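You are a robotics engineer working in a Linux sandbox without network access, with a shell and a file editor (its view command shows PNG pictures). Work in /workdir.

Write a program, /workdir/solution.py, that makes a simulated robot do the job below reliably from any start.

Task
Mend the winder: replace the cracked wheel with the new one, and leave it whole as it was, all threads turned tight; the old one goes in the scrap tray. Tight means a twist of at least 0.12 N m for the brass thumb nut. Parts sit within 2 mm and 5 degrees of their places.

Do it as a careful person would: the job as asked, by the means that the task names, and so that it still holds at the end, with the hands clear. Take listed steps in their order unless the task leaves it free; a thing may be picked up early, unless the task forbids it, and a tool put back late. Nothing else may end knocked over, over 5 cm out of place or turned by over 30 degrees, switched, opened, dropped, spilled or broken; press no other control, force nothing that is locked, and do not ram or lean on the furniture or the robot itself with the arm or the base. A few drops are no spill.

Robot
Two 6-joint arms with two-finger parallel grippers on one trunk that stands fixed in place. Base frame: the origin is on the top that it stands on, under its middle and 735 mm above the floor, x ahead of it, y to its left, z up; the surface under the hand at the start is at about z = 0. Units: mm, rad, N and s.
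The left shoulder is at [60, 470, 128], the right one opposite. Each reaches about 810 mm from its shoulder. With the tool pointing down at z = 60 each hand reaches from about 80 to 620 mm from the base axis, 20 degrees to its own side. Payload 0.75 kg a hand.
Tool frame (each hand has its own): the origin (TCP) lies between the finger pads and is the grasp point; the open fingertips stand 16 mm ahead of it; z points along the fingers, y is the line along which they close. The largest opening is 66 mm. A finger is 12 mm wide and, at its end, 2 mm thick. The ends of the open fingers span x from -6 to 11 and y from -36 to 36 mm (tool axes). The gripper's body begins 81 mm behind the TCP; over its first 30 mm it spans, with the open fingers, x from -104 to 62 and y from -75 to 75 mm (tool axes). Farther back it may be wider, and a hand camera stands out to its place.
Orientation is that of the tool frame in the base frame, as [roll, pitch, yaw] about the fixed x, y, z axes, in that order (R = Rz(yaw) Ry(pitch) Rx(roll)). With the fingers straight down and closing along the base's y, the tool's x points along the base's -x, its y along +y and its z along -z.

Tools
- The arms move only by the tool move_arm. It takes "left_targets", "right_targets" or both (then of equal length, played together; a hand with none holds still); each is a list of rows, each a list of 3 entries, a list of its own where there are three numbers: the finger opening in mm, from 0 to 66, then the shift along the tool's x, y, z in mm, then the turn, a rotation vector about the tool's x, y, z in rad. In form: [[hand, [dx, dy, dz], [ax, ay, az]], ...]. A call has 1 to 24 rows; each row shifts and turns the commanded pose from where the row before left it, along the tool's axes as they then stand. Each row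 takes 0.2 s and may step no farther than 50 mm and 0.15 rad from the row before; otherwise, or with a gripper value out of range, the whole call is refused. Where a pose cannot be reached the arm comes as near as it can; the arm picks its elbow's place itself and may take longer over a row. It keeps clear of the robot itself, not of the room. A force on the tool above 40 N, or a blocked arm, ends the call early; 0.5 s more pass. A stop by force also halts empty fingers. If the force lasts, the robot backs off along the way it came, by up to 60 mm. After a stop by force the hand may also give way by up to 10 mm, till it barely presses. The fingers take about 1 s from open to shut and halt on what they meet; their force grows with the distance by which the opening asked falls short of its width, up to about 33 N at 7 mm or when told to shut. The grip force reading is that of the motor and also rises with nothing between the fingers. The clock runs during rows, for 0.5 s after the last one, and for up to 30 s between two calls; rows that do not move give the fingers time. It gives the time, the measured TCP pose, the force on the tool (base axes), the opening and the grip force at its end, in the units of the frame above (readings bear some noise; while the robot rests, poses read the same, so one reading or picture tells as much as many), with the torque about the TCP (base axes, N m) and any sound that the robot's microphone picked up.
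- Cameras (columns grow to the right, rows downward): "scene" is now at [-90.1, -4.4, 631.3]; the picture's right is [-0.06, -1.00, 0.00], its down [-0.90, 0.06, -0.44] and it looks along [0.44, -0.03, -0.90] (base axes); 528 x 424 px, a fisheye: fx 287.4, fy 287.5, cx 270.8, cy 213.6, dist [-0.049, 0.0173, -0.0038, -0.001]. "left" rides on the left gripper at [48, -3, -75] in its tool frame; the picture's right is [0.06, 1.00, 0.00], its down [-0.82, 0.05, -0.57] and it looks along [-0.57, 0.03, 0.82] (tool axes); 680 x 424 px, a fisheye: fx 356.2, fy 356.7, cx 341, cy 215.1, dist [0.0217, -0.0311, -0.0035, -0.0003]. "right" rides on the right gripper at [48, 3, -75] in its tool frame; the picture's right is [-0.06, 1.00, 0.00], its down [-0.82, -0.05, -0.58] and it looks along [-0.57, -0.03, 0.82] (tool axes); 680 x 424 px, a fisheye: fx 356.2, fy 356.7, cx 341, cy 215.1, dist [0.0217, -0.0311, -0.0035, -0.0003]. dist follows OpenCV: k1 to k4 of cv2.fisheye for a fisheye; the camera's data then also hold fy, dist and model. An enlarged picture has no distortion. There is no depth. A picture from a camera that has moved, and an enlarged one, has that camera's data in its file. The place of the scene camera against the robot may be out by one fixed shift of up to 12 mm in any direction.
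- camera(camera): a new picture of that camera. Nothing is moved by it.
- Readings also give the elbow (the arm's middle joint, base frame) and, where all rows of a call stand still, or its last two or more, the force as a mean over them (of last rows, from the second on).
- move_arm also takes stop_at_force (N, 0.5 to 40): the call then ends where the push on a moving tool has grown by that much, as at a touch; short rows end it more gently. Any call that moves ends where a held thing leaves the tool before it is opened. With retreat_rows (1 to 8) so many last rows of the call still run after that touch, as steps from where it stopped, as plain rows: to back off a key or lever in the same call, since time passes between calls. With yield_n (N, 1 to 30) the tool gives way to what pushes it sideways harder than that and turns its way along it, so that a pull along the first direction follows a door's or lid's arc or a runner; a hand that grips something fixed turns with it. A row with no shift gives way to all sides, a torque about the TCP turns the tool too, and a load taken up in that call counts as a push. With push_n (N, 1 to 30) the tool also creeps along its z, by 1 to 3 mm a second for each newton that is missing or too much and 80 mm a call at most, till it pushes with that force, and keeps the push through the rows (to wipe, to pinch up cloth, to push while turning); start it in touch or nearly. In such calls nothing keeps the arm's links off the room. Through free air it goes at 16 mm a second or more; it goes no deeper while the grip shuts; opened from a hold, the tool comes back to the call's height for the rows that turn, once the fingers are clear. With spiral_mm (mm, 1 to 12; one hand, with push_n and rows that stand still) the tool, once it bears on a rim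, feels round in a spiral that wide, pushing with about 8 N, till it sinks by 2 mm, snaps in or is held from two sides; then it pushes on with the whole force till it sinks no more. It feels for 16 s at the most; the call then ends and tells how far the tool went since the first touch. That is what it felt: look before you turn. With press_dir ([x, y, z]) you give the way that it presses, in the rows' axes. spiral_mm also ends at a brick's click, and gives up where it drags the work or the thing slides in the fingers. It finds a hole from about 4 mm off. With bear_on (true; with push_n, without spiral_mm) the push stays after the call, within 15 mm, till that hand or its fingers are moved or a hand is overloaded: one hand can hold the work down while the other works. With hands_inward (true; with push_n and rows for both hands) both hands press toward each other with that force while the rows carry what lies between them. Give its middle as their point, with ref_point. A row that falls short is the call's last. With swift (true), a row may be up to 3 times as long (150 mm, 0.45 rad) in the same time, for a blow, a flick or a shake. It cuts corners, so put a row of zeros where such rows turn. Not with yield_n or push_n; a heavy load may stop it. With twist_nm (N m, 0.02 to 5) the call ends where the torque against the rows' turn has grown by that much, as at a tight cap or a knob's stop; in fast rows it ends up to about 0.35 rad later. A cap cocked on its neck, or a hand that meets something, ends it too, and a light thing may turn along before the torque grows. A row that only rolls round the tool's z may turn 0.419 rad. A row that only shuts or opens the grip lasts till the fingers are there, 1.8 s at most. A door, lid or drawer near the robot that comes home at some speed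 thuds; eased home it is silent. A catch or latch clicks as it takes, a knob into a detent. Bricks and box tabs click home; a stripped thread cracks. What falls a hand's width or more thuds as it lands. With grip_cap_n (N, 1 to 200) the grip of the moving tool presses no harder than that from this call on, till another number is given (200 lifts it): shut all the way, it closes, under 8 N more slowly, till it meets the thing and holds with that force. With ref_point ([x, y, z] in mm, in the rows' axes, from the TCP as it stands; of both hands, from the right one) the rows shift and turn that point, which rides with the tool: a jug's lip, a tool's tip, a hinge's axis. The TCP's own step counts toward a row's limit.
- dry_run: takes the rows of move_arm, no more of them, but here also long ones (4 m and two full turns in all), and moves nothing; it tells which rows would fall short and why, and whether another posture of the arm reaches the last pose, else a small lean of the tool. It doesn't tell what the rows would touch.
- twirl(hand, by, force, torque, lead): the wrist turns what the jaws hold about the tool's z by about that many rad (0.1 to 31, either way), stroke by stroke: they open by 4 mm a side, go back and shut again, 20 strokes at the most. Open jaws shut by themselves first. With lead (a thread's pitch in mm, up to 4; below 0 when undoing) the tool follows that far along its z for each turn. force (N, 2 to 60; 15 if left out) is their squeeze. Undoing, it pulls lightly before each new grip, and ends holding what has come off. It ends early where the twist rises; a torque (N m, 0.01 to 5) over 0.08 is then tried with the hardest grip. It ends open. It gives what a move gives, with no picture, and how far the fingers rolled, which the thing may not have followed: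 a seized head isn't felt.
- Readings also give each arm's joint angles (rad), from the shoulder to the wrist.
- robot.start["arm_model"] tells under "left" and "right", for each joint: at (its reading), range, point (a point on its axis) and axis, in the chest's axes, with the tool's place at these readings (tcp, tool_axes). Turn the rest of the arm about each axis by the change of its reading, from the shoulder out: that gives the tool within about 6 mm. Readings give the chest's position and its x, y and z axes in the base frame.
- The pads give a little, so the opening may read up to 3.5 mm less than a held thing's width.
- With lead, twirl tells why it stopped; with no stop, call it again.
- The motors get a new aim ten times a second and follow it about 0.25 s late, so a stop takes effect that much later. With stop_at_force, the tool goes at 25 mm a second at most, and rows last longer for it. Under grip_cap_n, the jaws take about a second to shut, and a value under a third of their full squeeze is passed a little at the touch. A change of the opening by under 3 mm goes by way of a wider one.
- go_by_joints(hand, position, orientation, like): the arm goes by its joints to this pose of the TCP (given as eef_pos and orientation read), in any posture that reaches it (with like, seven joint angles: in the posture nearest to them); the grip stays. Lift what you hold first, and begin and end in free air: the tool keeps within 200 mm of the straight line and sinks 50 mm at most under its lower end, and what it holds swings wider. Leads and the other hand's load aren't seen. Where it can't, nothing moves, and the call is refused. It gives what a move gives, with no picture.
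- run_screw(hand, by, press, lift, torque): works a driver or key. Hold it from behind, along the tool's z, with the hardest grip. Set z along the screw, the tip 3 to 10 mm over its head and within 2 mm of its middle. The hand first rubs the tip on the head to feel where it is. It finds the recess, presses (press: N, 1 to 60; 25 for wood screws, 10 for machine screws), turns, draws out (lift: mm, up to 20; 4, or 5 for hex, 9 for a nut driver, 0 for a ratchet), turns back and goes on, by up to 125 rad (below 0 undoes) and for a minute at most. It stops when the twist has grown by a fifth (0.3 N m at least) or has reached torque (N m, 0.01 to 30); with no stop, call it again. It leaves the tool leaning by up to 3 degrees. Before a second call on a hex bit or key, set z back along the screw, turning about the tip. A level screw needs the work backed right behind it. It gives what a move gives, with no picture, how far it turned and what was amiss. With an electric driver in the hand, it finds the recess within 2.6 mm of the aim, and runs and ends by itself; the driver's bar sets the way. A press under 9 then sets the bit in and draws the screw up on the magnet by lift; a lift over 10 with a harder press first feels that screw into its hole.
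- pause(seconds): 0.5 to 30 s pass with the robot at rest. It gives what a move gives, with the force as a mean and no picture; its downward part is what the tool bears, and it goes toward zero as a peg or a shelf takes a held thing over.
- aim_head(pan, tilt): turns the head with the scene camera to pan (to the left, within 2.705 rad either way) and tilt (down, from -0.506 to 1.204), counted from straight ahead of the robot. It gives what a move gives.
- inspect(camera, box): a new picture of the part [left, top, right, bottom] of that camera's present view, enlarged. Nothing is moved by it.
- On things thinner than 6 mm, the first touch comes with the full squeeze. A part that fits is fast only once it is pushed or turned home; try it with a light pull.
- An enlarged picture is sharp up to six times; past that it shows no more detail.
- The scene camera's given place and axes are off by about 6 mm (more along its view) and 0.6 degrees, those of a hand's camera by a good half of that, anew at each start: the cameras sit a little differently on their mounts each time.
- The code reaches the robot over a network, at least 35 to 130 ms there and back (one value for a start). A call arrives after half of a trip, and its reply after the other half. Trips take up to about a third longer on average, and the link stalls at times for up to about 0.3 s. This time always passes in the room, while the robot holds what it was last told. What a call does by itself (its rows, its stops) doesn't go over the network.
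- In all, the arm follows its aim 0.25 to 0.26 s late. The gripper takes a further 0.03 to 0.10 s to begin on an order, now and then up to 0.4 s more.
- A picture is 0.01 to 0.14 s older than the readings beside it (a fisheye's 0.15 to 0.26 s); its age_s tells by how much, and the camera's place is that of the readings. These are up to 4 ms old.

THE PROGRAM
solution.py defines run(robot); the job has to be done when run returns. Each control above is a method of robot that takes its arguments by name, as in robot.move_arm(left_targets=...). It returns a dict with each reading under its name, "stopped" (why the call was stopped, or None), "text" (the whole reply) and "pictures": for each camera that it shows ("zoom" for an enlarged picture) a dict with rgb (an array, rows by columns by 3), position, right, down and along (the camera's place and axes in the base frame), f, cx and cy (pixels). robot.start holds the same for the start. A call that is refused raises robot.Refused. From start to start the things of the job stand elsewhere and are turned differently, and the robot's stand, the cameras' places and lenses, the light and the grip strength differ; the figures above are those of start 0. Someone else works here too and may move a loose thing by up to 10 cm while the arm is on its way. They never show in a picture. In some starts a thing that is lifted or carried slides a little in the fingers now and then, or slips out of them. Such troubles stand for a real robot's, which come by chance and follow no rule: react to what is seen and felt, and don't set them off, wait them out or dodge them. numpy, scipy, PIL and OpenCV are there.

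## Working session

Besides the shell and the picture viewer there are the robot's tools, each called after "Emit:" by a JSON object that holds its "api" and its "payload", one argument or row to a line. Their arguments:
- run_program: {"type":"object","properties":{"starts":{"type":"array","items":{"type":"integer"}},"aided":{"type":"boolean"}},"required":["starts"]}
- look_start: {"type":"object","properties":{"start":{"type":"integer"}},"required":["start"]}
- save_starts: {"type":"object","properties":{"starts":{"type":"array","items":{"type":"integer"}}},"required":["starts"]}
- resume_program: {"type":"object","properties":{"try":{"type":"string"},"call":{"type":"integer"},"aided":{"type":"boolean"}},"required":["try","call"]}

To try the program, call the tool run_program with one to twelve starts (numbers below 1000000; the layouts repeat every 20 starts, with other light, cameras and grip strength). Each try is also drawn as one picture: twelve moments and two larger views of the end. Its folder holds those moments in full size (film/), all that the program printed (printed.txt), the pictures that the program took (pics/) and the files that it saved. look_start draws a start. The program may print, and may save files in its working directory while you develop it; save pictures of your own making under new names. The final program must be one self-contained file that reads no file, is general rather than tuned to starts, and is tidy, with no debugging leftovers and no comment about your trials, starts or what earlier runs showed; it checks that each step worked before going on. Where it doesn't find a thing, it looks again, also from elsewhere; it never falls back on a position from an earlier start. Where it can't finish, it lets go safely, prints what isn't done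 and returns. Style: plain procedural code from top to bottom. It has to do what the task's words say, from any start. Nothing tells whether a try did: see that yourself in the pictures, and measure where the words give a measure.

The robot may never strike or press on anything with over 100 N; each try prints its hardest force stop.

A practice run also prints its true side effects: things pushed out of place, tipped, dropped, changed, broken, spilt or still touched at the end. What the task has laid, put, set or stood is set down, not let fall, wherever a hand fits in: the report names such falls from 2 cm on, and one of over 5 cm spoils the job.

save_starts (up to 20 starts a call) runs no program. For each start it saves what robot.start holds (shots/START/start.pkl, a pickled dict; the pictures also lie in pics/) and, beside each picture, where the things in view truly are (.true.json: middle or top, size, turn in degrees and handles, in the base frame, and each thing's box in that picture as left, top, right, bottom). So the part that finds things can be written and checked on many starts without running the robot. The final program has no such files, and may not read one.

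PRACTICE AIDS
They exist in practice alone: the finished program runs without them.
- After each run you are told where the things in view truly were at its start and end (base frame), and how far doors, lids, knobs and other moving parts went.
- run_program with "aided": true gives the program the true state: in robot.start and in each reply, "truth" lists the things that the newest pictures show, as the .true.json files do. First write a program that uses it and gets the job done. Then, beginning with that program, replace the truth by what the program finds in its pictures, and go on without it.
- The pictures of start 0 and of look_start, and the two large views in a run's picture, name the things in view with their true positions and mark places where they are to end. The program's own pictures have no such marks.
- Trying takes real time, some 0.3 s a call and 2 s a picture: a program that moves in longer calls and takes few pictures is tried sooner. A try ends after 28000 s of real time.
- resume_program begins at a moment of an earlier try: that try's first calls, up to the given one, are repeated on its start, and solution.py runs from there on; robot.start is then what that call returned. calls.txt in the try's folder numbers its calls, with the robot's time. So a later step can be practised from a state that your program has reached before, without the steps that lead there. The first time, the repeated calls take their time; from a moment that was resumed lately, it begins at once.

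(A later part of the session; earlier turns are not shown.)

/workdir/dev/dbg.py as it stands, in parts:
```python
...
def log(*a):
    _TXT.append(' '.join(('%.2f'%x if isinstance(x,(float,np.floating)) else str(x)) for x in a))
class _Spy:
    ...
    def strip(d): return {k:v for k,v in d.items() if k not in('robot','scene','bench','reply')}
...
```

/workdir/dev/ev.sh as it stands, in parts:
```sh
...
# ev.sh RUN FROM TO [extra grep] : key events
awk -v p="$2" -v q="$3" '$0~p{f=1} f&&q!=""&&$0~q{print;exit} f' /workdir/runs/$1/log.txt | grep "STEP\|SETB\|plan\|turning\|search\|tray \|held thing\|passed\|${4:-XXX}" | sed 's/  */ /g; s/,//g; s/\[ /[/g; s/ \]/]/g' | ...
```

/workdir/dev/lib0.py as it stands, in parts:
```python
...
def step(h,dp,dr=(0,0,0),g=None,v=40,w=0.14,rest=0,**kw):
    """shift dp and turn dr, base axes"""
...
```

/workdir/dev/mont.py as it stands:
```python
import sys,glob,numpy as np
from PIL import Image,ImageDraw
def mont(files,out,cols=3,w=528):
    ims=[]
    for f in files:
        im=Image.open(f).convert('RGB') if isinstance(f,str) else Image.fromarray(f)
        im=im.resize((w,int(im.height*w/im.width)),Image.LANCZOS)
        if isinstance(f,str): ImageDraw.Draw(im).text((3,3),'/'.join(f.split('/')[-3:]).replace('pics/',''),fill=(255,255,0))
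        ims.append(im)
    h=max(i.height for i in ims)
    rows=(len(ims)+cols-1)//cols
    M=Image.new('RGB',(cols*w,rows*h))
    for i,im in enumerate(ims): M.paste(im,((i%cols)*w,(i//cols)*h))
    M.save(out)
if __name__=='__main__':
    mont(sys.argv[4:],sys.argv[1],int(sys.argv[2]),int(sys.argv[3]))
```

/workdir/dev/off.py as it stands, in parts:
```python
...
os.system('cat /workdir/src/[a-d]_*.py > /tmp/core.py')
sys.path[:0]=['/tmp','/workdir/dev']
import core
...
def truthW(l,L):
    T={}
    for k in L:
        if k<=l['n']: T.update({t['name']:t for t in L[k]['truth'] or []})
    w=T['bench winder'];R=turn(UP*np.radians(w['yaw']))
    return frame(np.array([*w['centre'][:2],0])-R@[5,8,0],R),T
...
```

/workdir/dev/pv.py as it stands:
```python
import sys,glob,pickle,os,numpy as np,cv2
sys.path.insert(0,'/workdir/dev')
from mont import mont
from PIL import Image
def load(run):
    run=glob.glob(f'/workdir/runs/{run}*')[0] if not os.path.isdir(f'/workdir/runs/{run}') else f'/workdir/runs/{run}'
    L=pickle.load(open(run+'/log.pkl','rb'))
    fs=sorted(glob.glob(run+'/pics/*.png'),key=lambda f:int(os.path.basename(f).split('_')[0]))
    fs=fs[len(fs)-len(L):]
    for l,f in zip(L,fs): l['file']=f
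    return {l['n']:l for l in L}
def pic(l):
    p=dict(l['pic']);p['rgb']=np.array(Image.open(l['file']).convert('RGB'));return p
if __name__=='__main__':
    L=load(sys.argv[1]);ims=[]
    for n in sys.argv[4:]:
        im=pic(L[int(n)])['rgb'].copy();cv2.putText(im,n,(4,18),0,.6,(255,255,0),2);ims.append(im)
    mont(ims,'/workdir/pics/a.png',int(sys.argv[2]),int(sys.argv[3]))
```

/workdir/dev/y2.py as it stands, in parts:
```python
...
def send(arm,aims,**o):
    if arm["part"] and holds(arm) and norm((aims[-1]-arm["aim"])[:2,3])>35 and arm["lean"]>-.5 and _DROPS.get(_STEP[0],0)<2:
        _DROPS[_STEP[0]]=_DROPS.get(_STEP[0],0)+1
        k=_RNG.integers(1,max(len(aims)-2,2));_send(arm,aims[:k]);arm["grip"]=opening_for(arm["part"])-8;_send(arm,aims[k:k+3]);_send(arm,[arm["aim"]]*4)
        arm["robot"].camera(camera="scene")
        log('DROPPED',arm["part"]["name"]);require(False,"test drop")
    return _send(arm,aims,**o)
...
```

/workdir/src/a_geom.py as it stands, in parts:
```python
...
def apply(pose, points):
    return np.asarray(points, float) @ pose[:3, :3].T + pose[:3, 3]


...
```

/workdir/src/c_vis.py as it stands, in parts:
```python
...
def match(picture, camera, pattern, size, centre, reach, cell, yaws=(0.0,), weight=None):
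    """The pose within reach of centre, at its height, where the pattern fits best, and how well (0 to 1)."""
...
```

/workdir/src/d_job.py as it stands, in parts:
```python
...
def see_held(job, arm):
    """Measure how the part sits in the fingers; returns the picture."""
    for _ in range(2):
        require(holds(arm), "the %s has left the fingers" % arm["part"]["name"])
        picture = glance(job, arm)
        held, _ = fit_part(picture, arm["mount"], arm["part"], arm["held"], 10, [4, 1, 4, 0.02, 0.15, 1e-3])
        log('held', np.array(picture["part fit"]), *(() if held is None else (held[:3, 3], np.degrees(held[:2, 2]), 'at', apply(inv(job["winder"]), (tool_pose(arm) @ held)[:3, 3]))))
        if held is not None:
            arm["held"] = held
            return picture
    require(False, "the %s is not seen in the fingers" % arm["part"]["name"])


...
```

```bash
cd /workdir && cat > dev/drops.py <<'E'
import sys;sys.path.insert(0,'/workdir/dev')
from off import *
import re,itertools
ims=[]
for run in sorted(glob.glob('/workdir/runs/%s*'%sys.argv[1]),key=lambda r:int(r.split('start')[1])):
    L=load(os.path.basename(run));n=0;ev=[]
    for line in open(run+'/log.txt'):
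        m=re.match(r'\s+#(\d+)',line)
        if m:n=int(m[1])
        if line.startswith('DROPPED') or 'SETBACK' in line and ('held thing' in line or 'left the fingers' in line):
            if line.startswith('DROPPED'): part=line.split()[1]
            k=min([k for k in L if k>n and L[k]['cam']=='scene' and L[k]['zoom']],default=max(L));W,T=truthW(L[k],L)
            t=[t for q,t in T.items() if part in q][0]
            ev.append('\n   #%d %s %s t%d:'%(n,part[:3],apply(inv(W),t['centre']).round().astype(int).tolist(),t['tilt']))
        elif line.startswith('see'): part=line.split()[1][:3]
        elif line.startswith('SETBACK') and 'test drop' not in line: ev.append(re.sub(r'\b(the|is|it|was|where|have|wheel|thumb) ','',line[8:].strip())[:34]+';')
        elif 'STEP' in line and (not ev or line.split()[-1]!=step): step=line.split()[-1];ev.append('['+step.split('_')[1]+']')
        elif line.startswith('turning'): ev.append('TURN')
        elif line.startswith('edge'): ev.append('EDGE')
    print(run.split('/')[-1],' '.join(k+('x%d'%c if (c:=len(list(g)))>1 else '') for k,g in itertools.groupby(ev)))
E
python dev/drops.py 017
```

```text
017_start3 [nut] 
   #124 thu [-46, -19, 62] t0: [old] 
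   #192 cra [46, -22, 77] t43: cracked not expected;x6 [new] 
   #266 new [-62, 19, 77] t44: winder and scrap tray were not bot;x6 [nut] winder and scrap tray were not bot;x7
017_start4 [nut] 
   #153 thu [87, -60, 19] t90: nut not expected;x6 [old] 
   #315 cra [115, -82, 28] t138: cracked not expected;x6 [new] 
   #406 new [-10, 18, 77] t45: winder not was; 
   #469 new [-10, 20, 81] t90: new not expected;x4 [nut] nut not expected;x7
017_start6 [nut] 
   #123 thu [-15, -5, 80] t3: 
   #156 thu [-42, -74, 13] t0: [old] 
   #227 cra [193, -108, 17] t180: [new] 
   #255 new [-20, 21, 72] t25: fingers no room round new wheel;x6 [nut] 
   #327 thu [-31, -18, 66] t35: fingers met something; stopped in row 2 (left hand): forc; nut does not come up;x2 
   #494 thu [-27, -25, 62] t0:
017_start9 [nut] 
   #133 thu [-39, -22, 62] t180: TURN 
   #174 thu [-89, -59, 13] t0: [old] 
   #246 cra [18, 19, 78] t50: cracked not expected;x6 [new] 
   #391 new [41, 104, 13] t180: TURN new does not come up; TURN new does not come up; TURN 
   #501 new [36, 102, 13] t180: TURN new does not go down spindle; winder not was;x2 [nut] 
   #721 thu [-66, -70, 13] t0: 
   #754 thu [-62, -67, 13] t0: winder not was;x5
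017_start11 [nut] 
   #123 thu [-47, -16, 62] t0: [old] cracked not seen in fingers; 
   #235 cra [41, 27, 74] t33: cracked not expected;x5 [new] 
   #332 new [-43, 12, 74] t33: new does not come up; 
   #395 new [-33, 15, 74] t33: new does not go down spindle; new not expected; [nut] nut not expected;x7
017_start12 [nut] 
   #141 thu [-49, -13, 62] t0: [old] cracked does not come up; 
   #236 cra [1, 1, 66] t0: 
   #264 cra [24, 19, 74] t31: [new] 
   #325 new [-44, -32, 73] t30: 
   #350 new [-35, -28, 72] t26: [nut] 
   #435 thu [-52, -19, 62] t0: 
   #464 thu [-63, -35, 62] t180: TURN
017_start13 [nut] 
   #135 thu [-46, -45, 62] t172: [old] 
   #208 cra [0, -1, 66] t0: 
   #234 cra [73, 14, 73] t33: cracked not expected; stopped in row 20 (right hand): ar; fingers met something; cracked not expected;x2 [new] 
   #342 new [-146, 38, 13] t0: 
   #369 new [-118, 24, 13] t180: TURN new does not go down spindle; [nut] TURN 
   #585 thu [-126, -29, 13] t180: TURN 
   #627 thu [-126, -30, 13] t180: TURN
017_start18 [nut] 
   #131 thu [-19, -5, 80] t2: nut does not come up; 
   #194 thu [-18, -5, 79] t3: [old] 
   #264 cra [7, -15, 81] t90: cracked not expected;x6 [new] 
   #405 new [-65, 9, 70] t20: 
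   #433 new [-66, 11, 69] t19: fingers met something; winder not was;x4 
   #567 new [28, -8, 78] t137: [nut] 
   #598 thu [-60, -21, 62] t0: stopped in row 12 (right hand): fo;
```

```bash
cd /workdir && cat > dev/before.sh <<'E'
#!/bin/bash
# before.sh RUN PATTERN COUNT [width]: log lines before the first match
awk -v p="$2" '{print} $0~p{exit}' /workdir/runs/$1/log.txt | grep -v "\(cam\|ins\) \(left\|right\|scene\)$" | sed 's/  */ /g; s/\[ /[/g; s/ \]/]/g; s/,//g; s/ Tz .* w / w /; s/ jump.*//' | cut -c1-${4:-110} | tail -$3
E
chmod +x dev/before.sh; dev/before.sh 017_start12 "does not come up" 8; echo; dev/before.sh 017_start11 "not seen in" 9; echo; dev/before.sh 017_start13 "does not go down" 150 | grep -B3 "^held" | grep -v "^--\|cam " | sed 's/^held.* at/ at/; s/loc.*tilt/tilt/; s/ w .*//; s/^ #[0-9]* [0-9.]* //; s/g42//' | paste -sd' ' | sed 's/\(at \[[^]]*\]\)/\1\n/g'
```

```text
see cra [0.99 1.] [0.02 0.01 59.65] [0.06 0.17]
 #203 213.70 1r g42 [0. 0. 0.] R [244.1 -56.2 78.1] F [1.1 0.4 2.6] w 50.70 29.20 
 #204 215.90 8r g42 [-1.6 0.6 -16.5] R [243.9 -56.3 81.0] F [1.9 3.1 -7.0] w 50.70 28.80 
 #205 cam right cracked(237 -53 69 -117 0)
 loc 72 0.6/8 tcp [-3.8 -0.2 78.8] tilt [0.3 -0.4] yaw 2
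held [0.99 1.] [3.8 -0.19 16.24] [-0.37 0.15] at [0.07 0.06 62.62]
 #206 217.20 3r g42 [1.9 -1.2 5.5] R [243.4 -56.7 82.5] F [3.6 8.0 -0.6] w 50.70 29.80 
SETBACK the cracked wheel does not come up

 #191 206.50 1r g66 [-2. -1. 0.] R [266.1 85.6 73.9] F [-0.5 -0.7 -0.1] w 66.00 0.00 
 #192 207.70 1r g42 [0. 0. 0.] R [267.3 86.6 74.1] F [2.8 4.4 1.5] w 50.90 26.90 
 #193 209.90 8r g42 [-4. -0.5 -15.5] R [267.5 86.3 82.4] F [-1.0 -3.6 -3.0] w 50.90 26.50 
 #194 cam right cracked(268 76 74 -107 0)
 loc 62 0.8/12 tcp [-4. -0.1 84.2] tilt [-8.8 0.2] yaw -2
held [0.51 0.58]
 loc 61 0.8/12 tcp [-3.9 -0.2 84.4] tilt [-8.8 0.3] yaw -2
held [0.51 0.57]
SETBACK the cracked wheel is not seen in the fingers

1r  [0. 0. 0.] L [216.1 217.6 22.3] F [3.7 -2.1 0.8] 7r  [6.6 -2.5 -11.7] L [213.8 219.3 30.3] F [-0.7 0.9 -4.1]  at [-165.31 -70.35 14.29]
 5r  [5.8 -2.3 -10.] L [215.7 218.2 41.3] F [-1.1 0.9 -3.9]  at [-164.83 -68. 24.94]
 18r  [15.6 4.1 -19.5] L [201.4 211.4 65.4] F [0.4 4.6 0.4]  at [-172.91 -58.28 56.95]
 1r  [0. 0. 0.] L [216.0 219.0 41.1] F [2.4 -1.0 0.6] 6r  [-9.5 1.5 -8.1] L [214.6 219.7 49.6] F [0.0 -1.6 -4.0]  at [-162.5 -72.93 39.68]
 5r  [-8.6 0.8 -7.] L [214.9 219.7 59.5] F [-0.8 1.0 -4.3]  at [-162.62 -72.63 49.53]
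 18r  [-15.6 -3.5 18.7] L [198.7 213.4 48.5] F [0.2 5.8 -0.3]  at [-171.35 -64.36 32.02]
 1r  [0. 0. 0.] L [208.0 210.5 23.7] F [1.2 -2.2 -0.5] 7r  [-2.7 -0.3 -13.9] L [206.5 212.8 33.3] F [-0.4 0.9 -3.0]  at [-168.07 -69.7 16.1]
 16r  [-165.8 -66.2 12.2] L [227.4 32.7 108.6] F [-2.8 6.7 -2.3]  tilt [-0.8 -0.8] yaw -148  at [-1.13 1.5 91.53]
 1r  [2.1 2. 2.7] L [224.7 32.0 109.0] F [3.2 -5.1 -0.2]  tilt [-0.4 -0.2] yaw -148  at [0.37 -0.62 91.82]
 14r  [1.3 -0.3 20.] L [225.4 32.8 99.4] F [0.2 -1.4 2.4]  tilt [-0.3 0.1] yaw -148  at [-0.64 -0.01 82.29]
 10r  [2.3 -0.2 13.3] L [225.9 30.9 97.0] F [0.3 -2.2 1.9]  tilt [0.2 0.5] yaw -148  at [1.04 0.93 79.87]
 8r  [-0. 0. 11.4] L [225.7 31.2 90.7] F [-0.8 -1.2 8.3]  tilt [0.4 0.6] yaw -148  at [0.89 0.9 73.5]
 12r  [2.3 0.1 17.5] L [225.8 30.9 90.7] F [-1.1 -0.1 6.8]  tilt [0.3 -0.2] yaw -148  at [1.07 0.89 73.61]
 14r  [3.7 1. 20.] L [225.2 30.9 90.2] F [-1.4 5.4 6.4]  tilt [-0.1 0.3] yaw -148  at [0.98 0.54 73.33]
 11r  [1.9 0.2 14.9] L [225.1 31.8 89.3] F [1.2 -1.5 8.5]  tilt [0.6 0.3] yaw -148  at [0.35 0.12 72.27]
 14r  [3.7 -0.6 20.4] L [226.3 31.3 90.4] F [-0.3 -1.2 5.3]  tilt [0.1 -0.] yaw -148  at [0.44 1.35 73.54]
 14r  [3.6 1.1 20.8] L [225.0 32.1 88.9] F [0.8 0.1 3.9]  tilt [0.4 0.4] yaw -148  at [0.12 -0.2 72.02]
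```

```bash
cd /workdir && wc -l src/*.py dev/*.py && cat src/a_geom.py src/b_arm.py
```

```text
  128 src/a_geom.py
  179 src/b_arm.py
  288 src/c_vis.py
  577 src/d_job.py
   45 dev/ba.py
   46 dev/bf.py
   65 dev/dbg.py
   20 dev/drops.py
   23 dev/e1.py
   27 dev/e2.py
   25 dev/e3.py
   16 dev/e4.py
    9 dev/ed.py
  109 dev/lib0.py
   16 dev/mont.py
   39 dev/off.py
   22 dev/plot.py
   18 dev/pv.py
   44 dev/v0.py
   90 dev/v1.py
   38 dev/x1.py
   36 dev/x2.py
   67 dev/x3.py
   24 dev/xl.py
   20 dev/y1.py
   16 dev/y2.py
 1987 total
"""Mend the bobbin winder: nut off, cracked wheel to the scrap tray, new wheel on, nut tight.

Lengths are in mm and angles in rad. Poses are 4 x 4 matrices. The winder's frame has its origin
on the table under the spindle, x toward the grey drum and y toward the spool pin.
"""
from itertools import product

import cv2
import numpy as np
from numpy.linalg import inv, norm
from scipy.ndimage import gaussian_filter1d
from scipy.spatial.transform import Rotation

# The things of the job. A part's frame lies in the middle of its underside.
MAT_TOP, PLATE_TOP, TRAY_FLOOR, TRAY_RIM = 6.0, 55.0, 10.0, 30.0
BODY_X, BODY_Y, BODY_TOP, BODY_ROUNDING = (-80.0, 90.0), (-47.0, 63.0), 53.7, 4.5
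FELT_CENTRE, FELT_RADIUS = (-59.0, 44.0, 56.1), 10.8
CAPSTAN = (-34, 0, 7, 75)  # x, y, radius, top
POSTS = (CAPSTAN, (47, 0, 20, 75), (47, 0, 4, 86), (-59, 44, 4, 96), (71, 44, 7, 68))
SPINDLE_TIP, THREAD_START = 86.0, 79.7
TRAY_X, TRAY_Y = (-46.0, 46.0), (-60.0, 60.0)
PART_HEIGHT = 14.0
# "pad" is where along the tool's x it is held, and "match" the least score of its colours that counts.
# "faces" lists the circles on its top and, if other, its underside: radius, height, what shows inside and outside.
OLD_WHEEL = {"name": "cracked wheel", "radius": 26.0, "seat": 59.7, "pad": 4.0, "match": 0.15,
             "faces": [[(19.0, 14, "yellow", "brown")]]}
NEW_WHEEL = {"name": "new wheel", "radius": 26.0, "seat": 59.7, "pad": 4.0, "match": 0.05,
             "faces": [[(19.0, 14, "lighter", "black")]]}
NUT = {"name": "thumb nut", "radius": 13.0, "seat": 73.7, "pad": 0.5, "match": 0.15,
       "faces": [[(3.2, 14, "rough", "smooth"), (12.0, 14, "smooth", "rough")],
                 [(4.0, 14, "rough", "smooth"), (8.9, 14, "smooth", "rough"), (12.0, 10, "smooth", "rough")]]}

# The robot.
FINGER_REACH = 16.0
WRIST_LENGTH = 200.0
WRIST_RANGE = 595.0
JOINTS = [0, 1, 3, 4, 5, 6]
JOINT_SLACK = np.array([0.0045, 0.013, 0.005, 0.002, 0.001, 0.004])

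# The way of working.
UP = np.array([0.0, 0.0, 1.0])
BENCH = np.array([270.0, 0.0, 0.0])  # the middle of what both arms reach
NUT_REST = (-60.0, -20.0, PLATE_TOP)  # a bare spot on the winder's plate
CLEAR_HEIGHT = 135.0
SWING = 2.5  # the wrist's turn to either side in one stroke
TWIST_WANTED, TWIST_LEAST = 0.20, 0.15  # N m beyond the wrist's own friction
LEANS = (0.0, 0.15, 0.3, 0.45, -0.2)
TURNING_LEAN = -0.6  # with this lean the hand clears the bench both with a part that lies and one that stands
PANS = (0.0, 0.4, -0.4)
ATTEMPTS = 7


def require(condition, trouble):
    if not condition:
        raise RuntimeError(trouble)


# ---------------------------------------------------------------- geometry

def turn(vector):
    return cv2.Rodrigues(np.asarray(vector, float))[0]


def turn_vector(matrix):
    return Rotation.from_matrix(matrix).as_rotvec()


def frame(position, axes=np.eye(3)):
    pose = np.eye(4)
    pose[:3, :3], pose[:3, 3] = axes, position
    return pose


def apply(pose, points):
    return np.asarray(points, float) @ pose[:3, :3].T + pose[:3, 3]


def raised(pose, height):
    return frame(UP * height) @ pose


def backed(tool, distance):
    return tool @ frame(-UP * distance)


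def difference(goal, pose):
    """Shift and turn, in base axes, that take pose to goal."""
    return np.r_[goal[:3, 3] - pose[:3, 3], turn_vector(goal[:3, :3] @ pose[:3, :3].T)]


def displaced(pose, change):
    return frame(pose[:3, 3] + change[:3], turn(change[3:]) @ pose[:3, :3])


def pointing_down(yaw, lean=0.0):
    """Tool axes with the camera toward yaw and the wrist leaning that way."""
    return turn(UP * yaw) @ np.diag([1.0, -1.0, -1.0]) @ turn([0, -lean, 0])


def yaw_of(pose):
    return np.arctan2(pose[1, 0], pose[0, 0])


def tilt_of(pose):
    return np.arccos(np.clip(pose[2, 2], -1, 1))


def levelled(pose):
    """The pose without its turn about its own z, and without a tilt that is too small to be real."""
    axis = np.cross(UP, pose[:3, 2])
    return frame(pose[:3, 3], turn(axis / norm(axis) * tilt_of(pose)) if tilt_of(pose) > 0.06 else np.eye(3))


def wrapped(angle):
    return (angle + np.pi) % (2 * np.pi) - np.pi


def ramp(value, zero, one):
    return np.clip((value - zero) / (one - zero), 0, 1)


def outside_box(x, y, x_range, y_range):
    """Distance from a rectangle, below zero inside it."""
    across = np.maximum(x_range[0] - x, x - x_range[1])
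    along = np.maximum(y_range[0] - y, y - y_range[1])
    return np.hypot(np.maximum(across, 0), np.maximum(along, 0)) + np.minimum(np.maximum(across, along), 0)


# ---------------------------------------------------------------- arms

def make_arm(robot, side):
    model = robot.start["arm_model"][side]
    sign = 1 if side == "left" else -1
    chest = np.array(robot.start["chest position"])
    axes = np.array(model["axis"])[JOINTS]
    camera_axes = turn([0, 0, -0.0598 * sign]) @ turn([0, -0.6125, 0]) @ turn([0, 0, np.pi / 2])
    arm = {
        "robot": robot, "side": side, "sign": sign, "grip": 66.0,
        "axes": axes / norm(axes, axis=1)[:, None],
        "points": np.array(model["point"])[JOINTS] + chest,
        "zero": np.array(model["at"])[JOINTS],
        "range": np.array(model["range"])[JOINTS],
        "tool": frame(model["tcp"] + chest, turn(turn_vector(np.array(model["tool_axes"]).T))),
        "mount": frame([48.0, -2.85 * sign, -74.6], camera_axes),
        "located": False, "part": None, "shift": np.zeros(3), "offsets": np.zeros(6), "windup": np.zeros(6),
    }
    note_reading(arm, robot.start)
    arm["aim"] = arm["read"]
    return arm


def forward(arm, angles):
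    """Tool pose and Jacobian at these joint angles."""
    pose, axes, points = np.eye(4), [], []
    for axis, point, angle in zip(arm["axes"], arm["points"], angles - arm["zero"]):
        axes.append(pose[:3, :3] @ axis)
        points.append(apply(pose, point))
        swing = turn(axis * angle)
        pose = pose @ frame(point - swing @ point, swing)
    pose = pose @ arm["tool"]
    return pose, np.hstack([np.cross(axes, pose[:3, 3] - points), axes]).T


def inverse(arm, goal, angles):
    weight = np.array([1, 1, 1, WRIST_LENGTH, WRIST_LENGTH, WRIST_LENGTH])
    for _ in range(30):
        pose, jacobian = forward(arm, angles)
        jacobian = jacobian * weight[:, None]
        step = np.linalg.solve(jacobian.T @ jacobian + 10 * np.eye(6),
                               jacobian.T @ (difference(goal, pose) * weight))
        angles = angles + step / max(1, abs(step).max() / 0.4)
        if abs(step).max() < 1e-4:
            break
    return angles


def note_reading(arm, reply):
    side = arm["side"]
    arm["reply"] = reply
    arm["read"] = frame(reply[side + "_eef_pos"],
                        Rotation.from_euler("xyz", reply[side + "_orientation"]).as_matrix())
    arm["angles"] = inverse(arm, arm["read"], np.array(reply[side + "_joint angles"])[JOINTS])
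    arm["width"] = reply[side + "_gripper_width"]


def tool_pose(arm):
    """Where the tool is, given the errors that the hand camera has measured."""
    return frame(arm["shift"]) @ forward(arm, arm["angles"] + arm["offsets"])[0]


def push_on(arm):
    return arm["reply"][arm["side"] + "_contact_force"][2]


def twist_on(arm):
    return arm["reply"][arm["side"] + "_wrist_torque"][2]


def note_tool_pose(arm, tool):
    """Explain a measured tool pose by a level shift of the arm and by offsets of its joints."""
    wrist = -UP * WRIST_LENGTH
    arm["shift"] = (apply(tool, wrist) - apply(arm["read"], wrist)) * [1, 1, 0]
    arm["offsets"] = inverse(arm, frame(-arm["shift"]) @ tool, arm["angles"] + arm["offsets"]) - arm["angles"]


def shoulder(arm):
    return arm["points"][1] + arm["shift"]


def easy_yaw(arm, point):
    """The tool's yaw over this point with the wrist in the middle of its range."""
    way = shoulder(arm) - point
    return np.arctan2(way[1], way[0])


def wrist_turn(arm):
    tool = tool_pose(arm)
    return wrapped(yaw_of(tool) - easy_yaw(arm, tool[:3, 3]))


def overreach(arm, pose):
    """By how much, along the level, the pose is too far from the shoulder."""
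    way = apply(pose, -UP * WRIST_LENGTH) - shoulder(arm)
    return norm(way[:2]) - np.sqrt(WRIST_RANGE ** 2 - way[2] ** 2)


def send(arm, aims, **options):
    """Play the aims as rows; False if a stop that was asked for ended them."""
    for first in range(0, len(aims), 24):
        rows = []
        for aim in aims[first:first + 24]:
            step = np.round(inv(arm["aim"]) @ aim, 9)
            rows.append([float(arm["grip"]), step[:3, 3].tolist(), turn_vector(step[:3, :3]).tolist()])
            arm["aim"] = aim
        note_reading(arm, arm["robot"].move_arm(**{arm["side"] + "_targets": rows}, **options))
        if arm["reply"]["stopped"]:
            arm["aim"] = arm["read"]
            require(options, arm["reply"]["stopped"])
            return False
    return True


def set_grip(arm, opening):
    arm["grip"] = opening
    send(arm, [arm["aim"]])


def eased(start, change, stride):
    """Aims along a straight line, slow at both ends."""
    count = int(1.5 * max(norm(change[:3]) / stride, norm(change[3:]) / 0.14)) + 1 + (norm(change[:3]) > 10)
    share = np.arange(1, count + 1) / count
    return [displaced(start, change * s) for s in share ** 2 * (3 - 2 * share)]


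def move_joints(arm, change, stride=40.0):
    """Move the joints by this much, winding each one up against its friction as needed."""
    moving = abs(change) > 0.0012
    wanted = np.where(moving, 0.75 * np.sign(change) * JOINT_SLACK,
                      np.clip(arm["windup"], -0.3 * JOINT_SLACK, 0.3 * JOINT_SLACK))
    order = change + wanted - arm["windup"]
    before = arm["angles"]
    step = difference(forward(arm, before + order)[0], arm["read"])
    if norm(step[3:]) > 1.5 and step[3:] @ forward(arm, before)[1][3:] @ order < 0:
        step[3:] *= 1 - 2 * np.pi / norm(step[3:])
    send(arm, eased(arm["aim"], step, stride))
    moved = arm["angles"] - before
    slid = ramp(abs(moved), 0.001, 0.005)
    kept = np.clip(arm["windup"] + order - moved, -JOINT_SLACK, JOINT_SLACK)
    arm["windup"] = slid * 0.9 * np.sign(moved) * JOINT_SLACK + (1 - slid) * 0.8 * kept


def move_to(arm, goal, stride=40.0):
    """Go to the goal, or as near as the arm reaches."""
    back = turn(UP * easy_yaw(arm, apply(goal, -UP * WRIST_LENGTH)))[:, 0] * max(overreach(arm, goal), 0)
    now = arm["angles"] + arm["offsets"]
    move_joints(arm, inverse(arm, frame(back - arm["shift"]) @ goal, now) - now, stride)


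def nudge(arm, shift, axes):
    """Shift the fingertips along the x and y of these axes with the two wrist joints, which have little friction."""
    jacobian = axes.T @ forward(arm, arm["angles"] + arm["offsets"])[1][:3]
    change = np.zeros(6)
    change[3:5] = np.linalg.solve(jacobian[:2, 3:5], shift[:2])
    move_joints(arm, change)


def settle(arm, goal, across, along):
    """Correct the pose till it is this near to the goal, across and along the axis of the part's place."""
    axes = arm["place"][:3, :3]
    for count in range(14):
        miss = difference(goal, tool_pose(arm))
        require(count == 0 or miss[2] > -5 or push_on(arm) < 12, "the fingers have met something")
        shift = miss[:3] @ axes
        if abs(shift[2]) > along or norm(shift[:2]) > 3 or norm(miss[3:]) > 0.025:
            move_to(arm, goal, 6.0)
        elif norm(shift[:2]) > across:
            nudge(arm, shift, axes)
        else:
            return


def roll(arm, angle, step=0.4, **options):
    """Turn the hand about its own axis, anticlockwise seen from above."""
    angles = np.linspace(0, angle, int(abs(angle) / step) + 2)[1:]
    return send(arm, [arm["aim"] @ frame(np.zeros(3), turn(-UP * each)) for each in angles], **options)
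```

```bash
cd /workdir && cat src/c_vis.py
```

```text
# ---------------------------------------------------------------- pictures

def to_pixels(picture, points):
    """Pixels of points that are given in the camera's frame."""
    radius = np.maximum(np.hypot(points[..., 0], points[..., 1]), 1e-9)
    if "dist" in picture:
        angle = np.arctan2(radius, points[..., 2])
        scale = angle * np.polyval([*picture["dist"][::-1], 1], np.minimum(angle, 1.35) ** 2) / radius
    else:
        scale = 1 / np.maximum(points[..., 2], 1e-3)
    return points[..., :2] * scale[..., None] * picture["focal"] + picture["centre"]


def to_rays(picture, pixels):
    flat = (np.asarray(pixels, float) - picture["centre"]) / picture["focal"]
    radius = np.maximum(norm(flat, axis=-1, keepdims=True), 1e-9)
    angle = np.arctan(radius)
    if "dist" in picture:
        for _ in range(10):
            angle = radius / np.polyval([*picture["dist"][::-1], 1], np.minimum(angle, 1.35) ** 2)
    return np.concatenate([flat / radius * np.sin(angle), np.cos(angle)], -1)


def on_level(picture, camera, pixels, height):
    rays = to_rays(picture, pixels) @ camera[:3, :3].T
    return camera[:3, 3] + rays * (height - camera[2, 3]) / np.minimum(rays[..., 2:], -1e-3)


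def sample(image, pixels):
    return cv2.remap(image, np.clip(pixels, -9, 9999).astype(np.float32), None, cv2.INTER_LINEAR)


def prepared(picture, grey=None):
    """The picture with a map, from 0 to 1, of each colour of the job; the colour cast is taken out."""
    picture = dict(picture)
    smooth = cv2.GaussianBlur(picture["rgb"].astype(np.float32), (0, 0), 0.8)
    logs = np.log(smooth + 3)
    a, b, light = logs[..., 0] - logs[..., 1], logs[..., 1] - logs[..., 2], logs.mean(2)
    if grey is None:
        chroma = np.dstack([a, b])[::3, ::3][(abs(light - 4.9) < 0.6)[::3, ::3]]
        grey = np.array([0.06, 0.10], np.float32)
        for radius in (0.2, 0.12, 0.08, 0.06):
            near = chroma[norm(chroma - grey, axis=1) < radius]
            if len(near) > 30:
                grey = np.median(near, axis=0)
    a, b = a - grey[0], b - grey[1]
    blue = ramp(-a - b, 0.15, 0.32)
    red = ramp(a - 0.6 * abs(b), 0.25, 0.5)
    yellow = ramp(b - a, 0.08, 0.25) * ramp(b, 0.2, 0.3)
    colourless, around = (1 - blue) * (1 - red) * (1 - yellow), np.ones((51, 51))
    axes = np.array([picture["right"], picture["down"], picture["along"]]).T
    picture.update(
        focal=np.array([picture["f"], picture.get("fy", picture["f"])]),
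        centre=np.array([picture["cx"], picture["cy"]]),
        camera=frame(picture["position"], turn(turn_vector(axes))),
        grey=grey, tones=np.sqrt(smooth), light=light, blue=blue, red=red, yellow=yellow,
        brass=ramp(b, 0.55, 0.8) * ramp(a, 0.75, 0.55),
        dim=ramp(np.percentile(light, 80) - light, 0.3, 0.6) * (1 - blue) * (1 - red),
        brown=ramp(a, 0.08, 0.15) * ramp(b - a, 0.22, 0.08) * (1 - red),
        black=ramp(cv2.dilate(light, around) - light, 0.6, 0.9) * colourless,
        white=ramp(cv2.dilate(light, around) - light, 0.65, 0.4) * colourless,
        lighter=ramp(light - cv2.erode(light, around), 0.5, 0.8) * colourless,
        pale=ramp(light, 4.05, 4.35) * (1 - blue) * (1 - red) * ramp(b, 0.45, 0.3),
        ground=np.maximum(blue, red))
    picture["bench"] = np.maximum(blue, picture["pale"])
    for colour in ("black", "dim", "brass", "red", "bench"):
        picture["not " + colour] = 1 - picture[colour]
    return picture


def take_picture(robot, camera):
    return dict(prepared(robot.camera(camera=camera)["pictures"][camera]), robot=robot, source=camera)


def enlarged(picture, point, half):
    """A new picture of half so many pixels round this point of the camera's frame, and its camera in that frame."""
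    middle = np.clip(to_pixels(picture, point), half, np.subtract(picture["rgb"].shape[1::-1], half)).astype(int)
    reply = picture["robot"].inspect(camera=picture["source"], box=np.r_[middle - half, middle + half].tolist())
    zoom = prepared(reply["pictures"]["zoom"], picture["grey"])
    return zoom, inv(picture["camera"]) @ zoom["camera"]


# ---------------------------------------------------------------- finding things by their colours
# A pattern lists, for places x, y in a thing's frame, a colour, a height and the region there that should show it.

def winder_pattern(x, y):
    edge = outside_box(x, y, BODY_X, BODY_Y)
    inside, outside = (-10 < edge) & (edge < -2), (2 < edge) & (edge < 12)
    corners = [inside & (np.hypot(x - cx, y - cy) < 30) for cx in BODY_X for cy in BODY_Y]
    felt = np.hypot(x - FELT_CENTRE[0], y - FELT_CENTRE[1]) / FELT_RADIUS
    return [*(("pale", height, corner) for corner in corners for height in (MAT_TOP + 10, BODY_TOP - 3)),
            ("ground", PLATE_TOP, outside), ("ground", MAT_TOP + 4, outside),
            ("red", PLATE_TOP, felt < 0.9), ("pale", PLATE_TOP, (1.2 < felt) & (felt < 1.6))]


def tray_pattern(x, y):
    edge, rim = outside_box(x, y, TRAY_X, TRAY_Y), TRAY_RIM - TRAY_FLOOR
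    return [("red", rim, edge < 0), ("not bench", rim, (-8 < edge) & (edge < 0)),
            ("not red", rim, (1 < edge) & (edge < 8))]


def part_pattern(part):
    def pattern(x, y):
        radius = np.hypot(x, y)
        if part is NUT:
            return [("brass", 9, (6 < radius) & (radius < 13)), ("not brass", 9, (13 < radius) & (radius < 21))]
        hub, tyre = (12 < radius) & (radius < 18), (20 < radius) & (radius < 25)
        if part is OLD_WHEEL:
            return [("yellow", PART_HEIGHT, hub), ("brown", PART_HEIGHT, tyre)]
        return [("white", PART_HEIGHT, hub), ("not black", 7, (31 < radius) & (radius < 36)),
                *(("black", PART_HEIGHT, tyre & (way > 0.7 * radius)) for way in (x, y, -x, -y))]
    return pattern


def match(picture, camera, pattern, size, centre, reach, cell, yaws=(0.0,), weight=None):
    """The pose within reach of centre, at its height, where the pattern fits best, and how well (0 to 1)."""
    def square(half):
        steps = np.arange(-round(half / cell), round(half / cell) + 1) * cell
        return np.stack(np.meshgrid(steps, steps, 0.0, indexing="ij"), -1)[:, :, 0]

    area, patch = centre + square(reach + size), square(size)
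    views = [sample(picture[colour], to_pixels(picture, apply(inv(camera), area + UP * height)))
             for colour, height, _ in pattern(np.zeros(1), np.zeros(1))]
    places = area[len(patch) // 2:-(len(patch) // 2), len(patch) // 2:-(len(patch) // 2)]
    best, pose = -1.0, None
    for yaw in yaws:
        x, y, _ = np.moveaxis(patch @ turn(UP * yaw), 2, 0)
        score = weight(places) if weight else 1.0
        for view, (_, _, region) in zip(views, pattern(x, y)):
            score = score * cv2.matchTemplate(view, np.float32(region / region.sum()), cv2.TM_CCORR)
        if score.max() > best:
            best, pose = score.max(), frame(places.reshape(-1, 3)[score.argmax()], turn(UP * yaw))
    return pose, best


# ---------------------------------------------------------------- fitting outlines
# An outline is (points, tangents, colour inside, colour outside); it runs anticlockwise seen from above.

def circle(radius, centre, count=40):
    angle = np.arange(count) * 2 * np.pi / count
    spokes = np.c_[np.cos(angle), np.sin(angle), np.zeros(count)]
    return centre + radius * spokes, np.cross(UP, spokes)


def find_edges(picture, view, outline, reach):
    """Search across the outline for its edge: the pixels, the normals and where one was found."""
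    points, tangents, inner, outer = outline
    pixels = to_pixels(picture, apply(view, points))
    along = to_pixels(picture, apply(view, points + 0.1 * tangents)) - pixels
    normals = along[:, ::-1] * [-1, 1] / np.maximum(norm(along, axis=1), 1e-9)[:, None]
    steps = np.arange(-reach - 4, reach + 4.1, 0.5)
    lines = pixels[:, None] + steps[:, None] * normals[:, None]
    slope = norm(gaussian_filter1d(sample(picture["tones"], lines), 1.2, axis=1, order=1), axis=2)[:, 6:-6]
    if "smooth" in (inner, outer):
        way = 1 if inner == "smooth" else -1
        rough = np.maximum.accumulate(slope[:, ::way] > 5 * np.median(slope[:, ::way][:, :8]), axis=1)
        fitting = (rough & (rough.cumsum(1) < 7))[:, ::way]
    else:
        fitting = np.minimum(gaussian_filter1d(sample(picture[inner], lines), 1.5, axis=1)[:, :-12],
                             gaussian_filter1d(sample(picture[outer], lines), 1.5, axis=1)[:, 12:])
    steps = steps[6:-6]
    merit = (fitting > 0.4) * fitting * slope * (1 - 0.4 * abs(steps) / (reach + 1))
    row = np.arange(len(points))
    best = np.clip(merit.argmax(1), 3, len(steps) - 4)
    best += slope[row[:, None], best[:, None] + np.arange(-2, 3)].argmax(1) - 2
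    before, peak, after = (slope[row, best + k] for k in (-1, 0, 1))
    fraction = np.clip(0.5 * (before - after) / np.minimum(before - 2 * peak + after, -1e-6), -1, 1)
    return pixels + (steps[best] + 0.5 * fraction)[:, None] * normals, normals, merit.max(1) > 0


def fit_outlines(picture, guess, outlines, spread, pivot, reaches, grain=0.6):
    """Adjust a thing's pose in the camera's frame till its outlines lie on the picture's edges.

    spread is how far off the guess may be (shift, and turn about pivot, in the thing's axes).
    Returns the pose, which outline points fit, and the spread that remains.
    """
    points = np.vstack([outline[0] for outline in outlines])
    prior = np.diag(1 / np.square(spread))
    change = np.zeros(6)

    def view(change):
        return guess @ frame(pivot + change[:3], turn(change[3:])) @ frame(-np.asarray(pivot))

    def misses(change):
        return ((to_pixels(picture, apply(view(change), points)) - edges) * normals).sum(1)

    for reach in reaches:
        matches = [find_edges(picture, view(change), outline, reach) for outline in outlines]
        edges, normals, found = (np.concatenate(part) for part in zip(*matches))
        for scale in np.geomspace(reach, max(grain, reach / 15), 5):
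            miss = misses(change)
            jacobian = np.stack([misses(change + unit * 1e-4) - miss for unit in np.eye(6)], 1) / 1e-4
            weight = found / (1 + (miss / scale) ** 2) ** 2 / max(scale, 1) ** 2
            normal_matrix = jacobian.T @ (jacobian * weight[:, None]) + prior
            change = change - np.linalg.solve(normal_matrix, jacobian.T @ (weight * miss) + prior @ change)
    return view(change), found & (abs(misses(change)) < 2 * grain), np.sqrt(np.diag(inv(normal_matrix)))


def finger_outlines(opening):
    """The fingers' edges as the hand camera sees them, in the tool's frame."""
    edges = (((9.6, 0, 16.07), (-1, 0, 0), np.linspace(2.5, 9.3, 8), 1),
             ((-1.26, 0, 16.07), (-0.168, 0, -1), np.linspace(2, 50, 16), 1),
             ((9.6, -2.05, 16.07), (0.237, 0.309, -1), np.linspace(3, 30, 14), -1))
    outlines = []
    for sign in (1, -1):
        for corner, way, distances, sense in edges:
            points = (np.add(corner, [0, opening / 2, 0]) + distances[:, None] * way) * [1, sign, 1]
            tangents = np.tile(np.multiply(way, [1, sign, 1]) * sense * sign, (len(points), 1))
            outlines.append((points, tangents, "dim", "not dim"))
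    return outlines


def fit_mount(picture, mount, opening):
    """Where the hand camera sits, from the open fingers in its picture, and how well they fit (0 to 1)."""
    best = mount, 0.0
    for depth in (0, 7, -7, 14, -14):
        view, fits, _ = fit_outlines(picture, frame(UP * depth) @ inv(mount), finger_outlines(opening),
                                     [4, 4, 4, 0.005, 0.005, 0.005], mount[:3, 3], (30, 15, 7, 4))
        if fits.mean() > best[1]:
            best = inv(view), fits.mean()
    return best


def winder_outlines(eye):
    """The red felt disc and those rounded top edges that stand against the mat, seen from eye."""
    outlines = [(*circle(FELT_RADIUS, FELT_CENTRE, 20), "red", "pale")]
    (x0, x1), (y0, y1) = BODY_X, BODY_Y
    corners = np.array([[x, y, BODY_TOP - BODY_ROUNDING] for x, y in ((x0, y0), (x1, y0), (x1, y1), (x0, y1))])
    for start, end in zip(corners, np.roll(corners, -1, axis=0)):
        along = (end - start) / norm(end - start)
        out = np.cross(along, UP)
        sight = eye - (start - BODY_ROUNDING * out)
        if sight @ out < BODY_ROUNDING:
            angle = np.arctan2(sight[2], sight @ out) - np.arccos(BODY_ROUNDING / np.hypot(sight[2], sight @ out))
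            graze = BODY_ROUNDING * ((np.cos(angle) - 1) * out + np.sin(angle) * UP)
            points = start + graze + np.arange(9, norm(end - start) - 9, 3.0)[:, None] * along
            outlines.append((points, np.tile(along, (len(points), 1)), "pale", "ground"))
    return outlines


def fit_winder(picture, view, doubt, wheel=None):
    """The winder's pose in the camera's frame, from a guess that is this many mm off, or None."""
    reach = np.clip(picture["f"] * 1.5 * doubt / norm(apply(view, UP * PLATE_TOP)), 12, 45)
    for reaches in (np.geomspace(reach, 8, 3), (6, 3)):
        outlines = winder_outlines(inv(view)[:3, 3]) + (face_outlines(wheel["faces"][0], wheel["seat"]) if wheel else [])
        view, fits, left = fit_outlines(picture, view, outlines, [doubt] * 3 + [doubt / 200] * 3, UP * 80, reaches)
    picture["fit"] = fits.sum(), left
    return view if fits.sum() >= 60 and left[:3].max() < 1.0 and left[3:5].max() < 0.012 else None


def face_outlines(face, level=0.0):
    return [(*circle(radius, UP * (level + height), 151), inside, outside) for radius, height, inside, outside in face]


def shows_groove(picture, view):
    """Whether the wheel's hub has the ring groove that only its top has."""
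    spokes = np.stack([circle(radius, UP * PART_HEIGHT)[0] for radius in np.arange(7, 18, 0.5)], 1)
    light = sample(picture["light"], to_pixels(picture, apply(view, spokes)))
    banks = np.minimum(np.maximum.accumulate(light, 1), np.maximum.accumulate(light[:, ::-1], 1)[:, ::-1])
    return np.median((banks - light).max(1)) > 0.08


def fit_part(picture, camera, part, guess, reach, spread):
    """The pose of a part that is within reach of the guess, or None, and whether it shows its underside."""
    view = inv(camera) @ guess
    spot, score = match(picture, inv(view), part_pattern(part), 37, np.zeros(3), reach, 1.0)
    view = view @ spot
    original = picture
    original["part fit"] = score, 0
    if score < part["match"]:
        return None, False
    if part is NUT:
        picture, lens = enlarged(picture, apply(view, UP * PART_HEIGHT), 61)
        camera, view = camera @ lens, inv(lens) @ view
        scale = picture["f"] / norm(view[:3, 3])
        reaches, grain = scale * np.array([2.5, 1.5, 1.0]), 0.25 * scale
    else:
        reaches, grain = np.geomspace(5 * picture["f"] / norm(view[:3, 3]), 3, 4), 0.6
    tries = [fit_outlines(picture, view, face_outlines(face), spread, UP * PART_HEIGHT / 2, reaches, grain)
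             for face in part["faces"]]
    side = np.argmax([fits.mean() for _, fits, _ in tries])
    view, fits, _ = tries[side]
    original["part fit"] = score, *[t[1].mean() for t in tries]
    if fits.mean() < 0.58:
        return None, False
    return camera @ view, side == 1 or (part is NEW_WHEEL and not shows_groove(picture, view))
```

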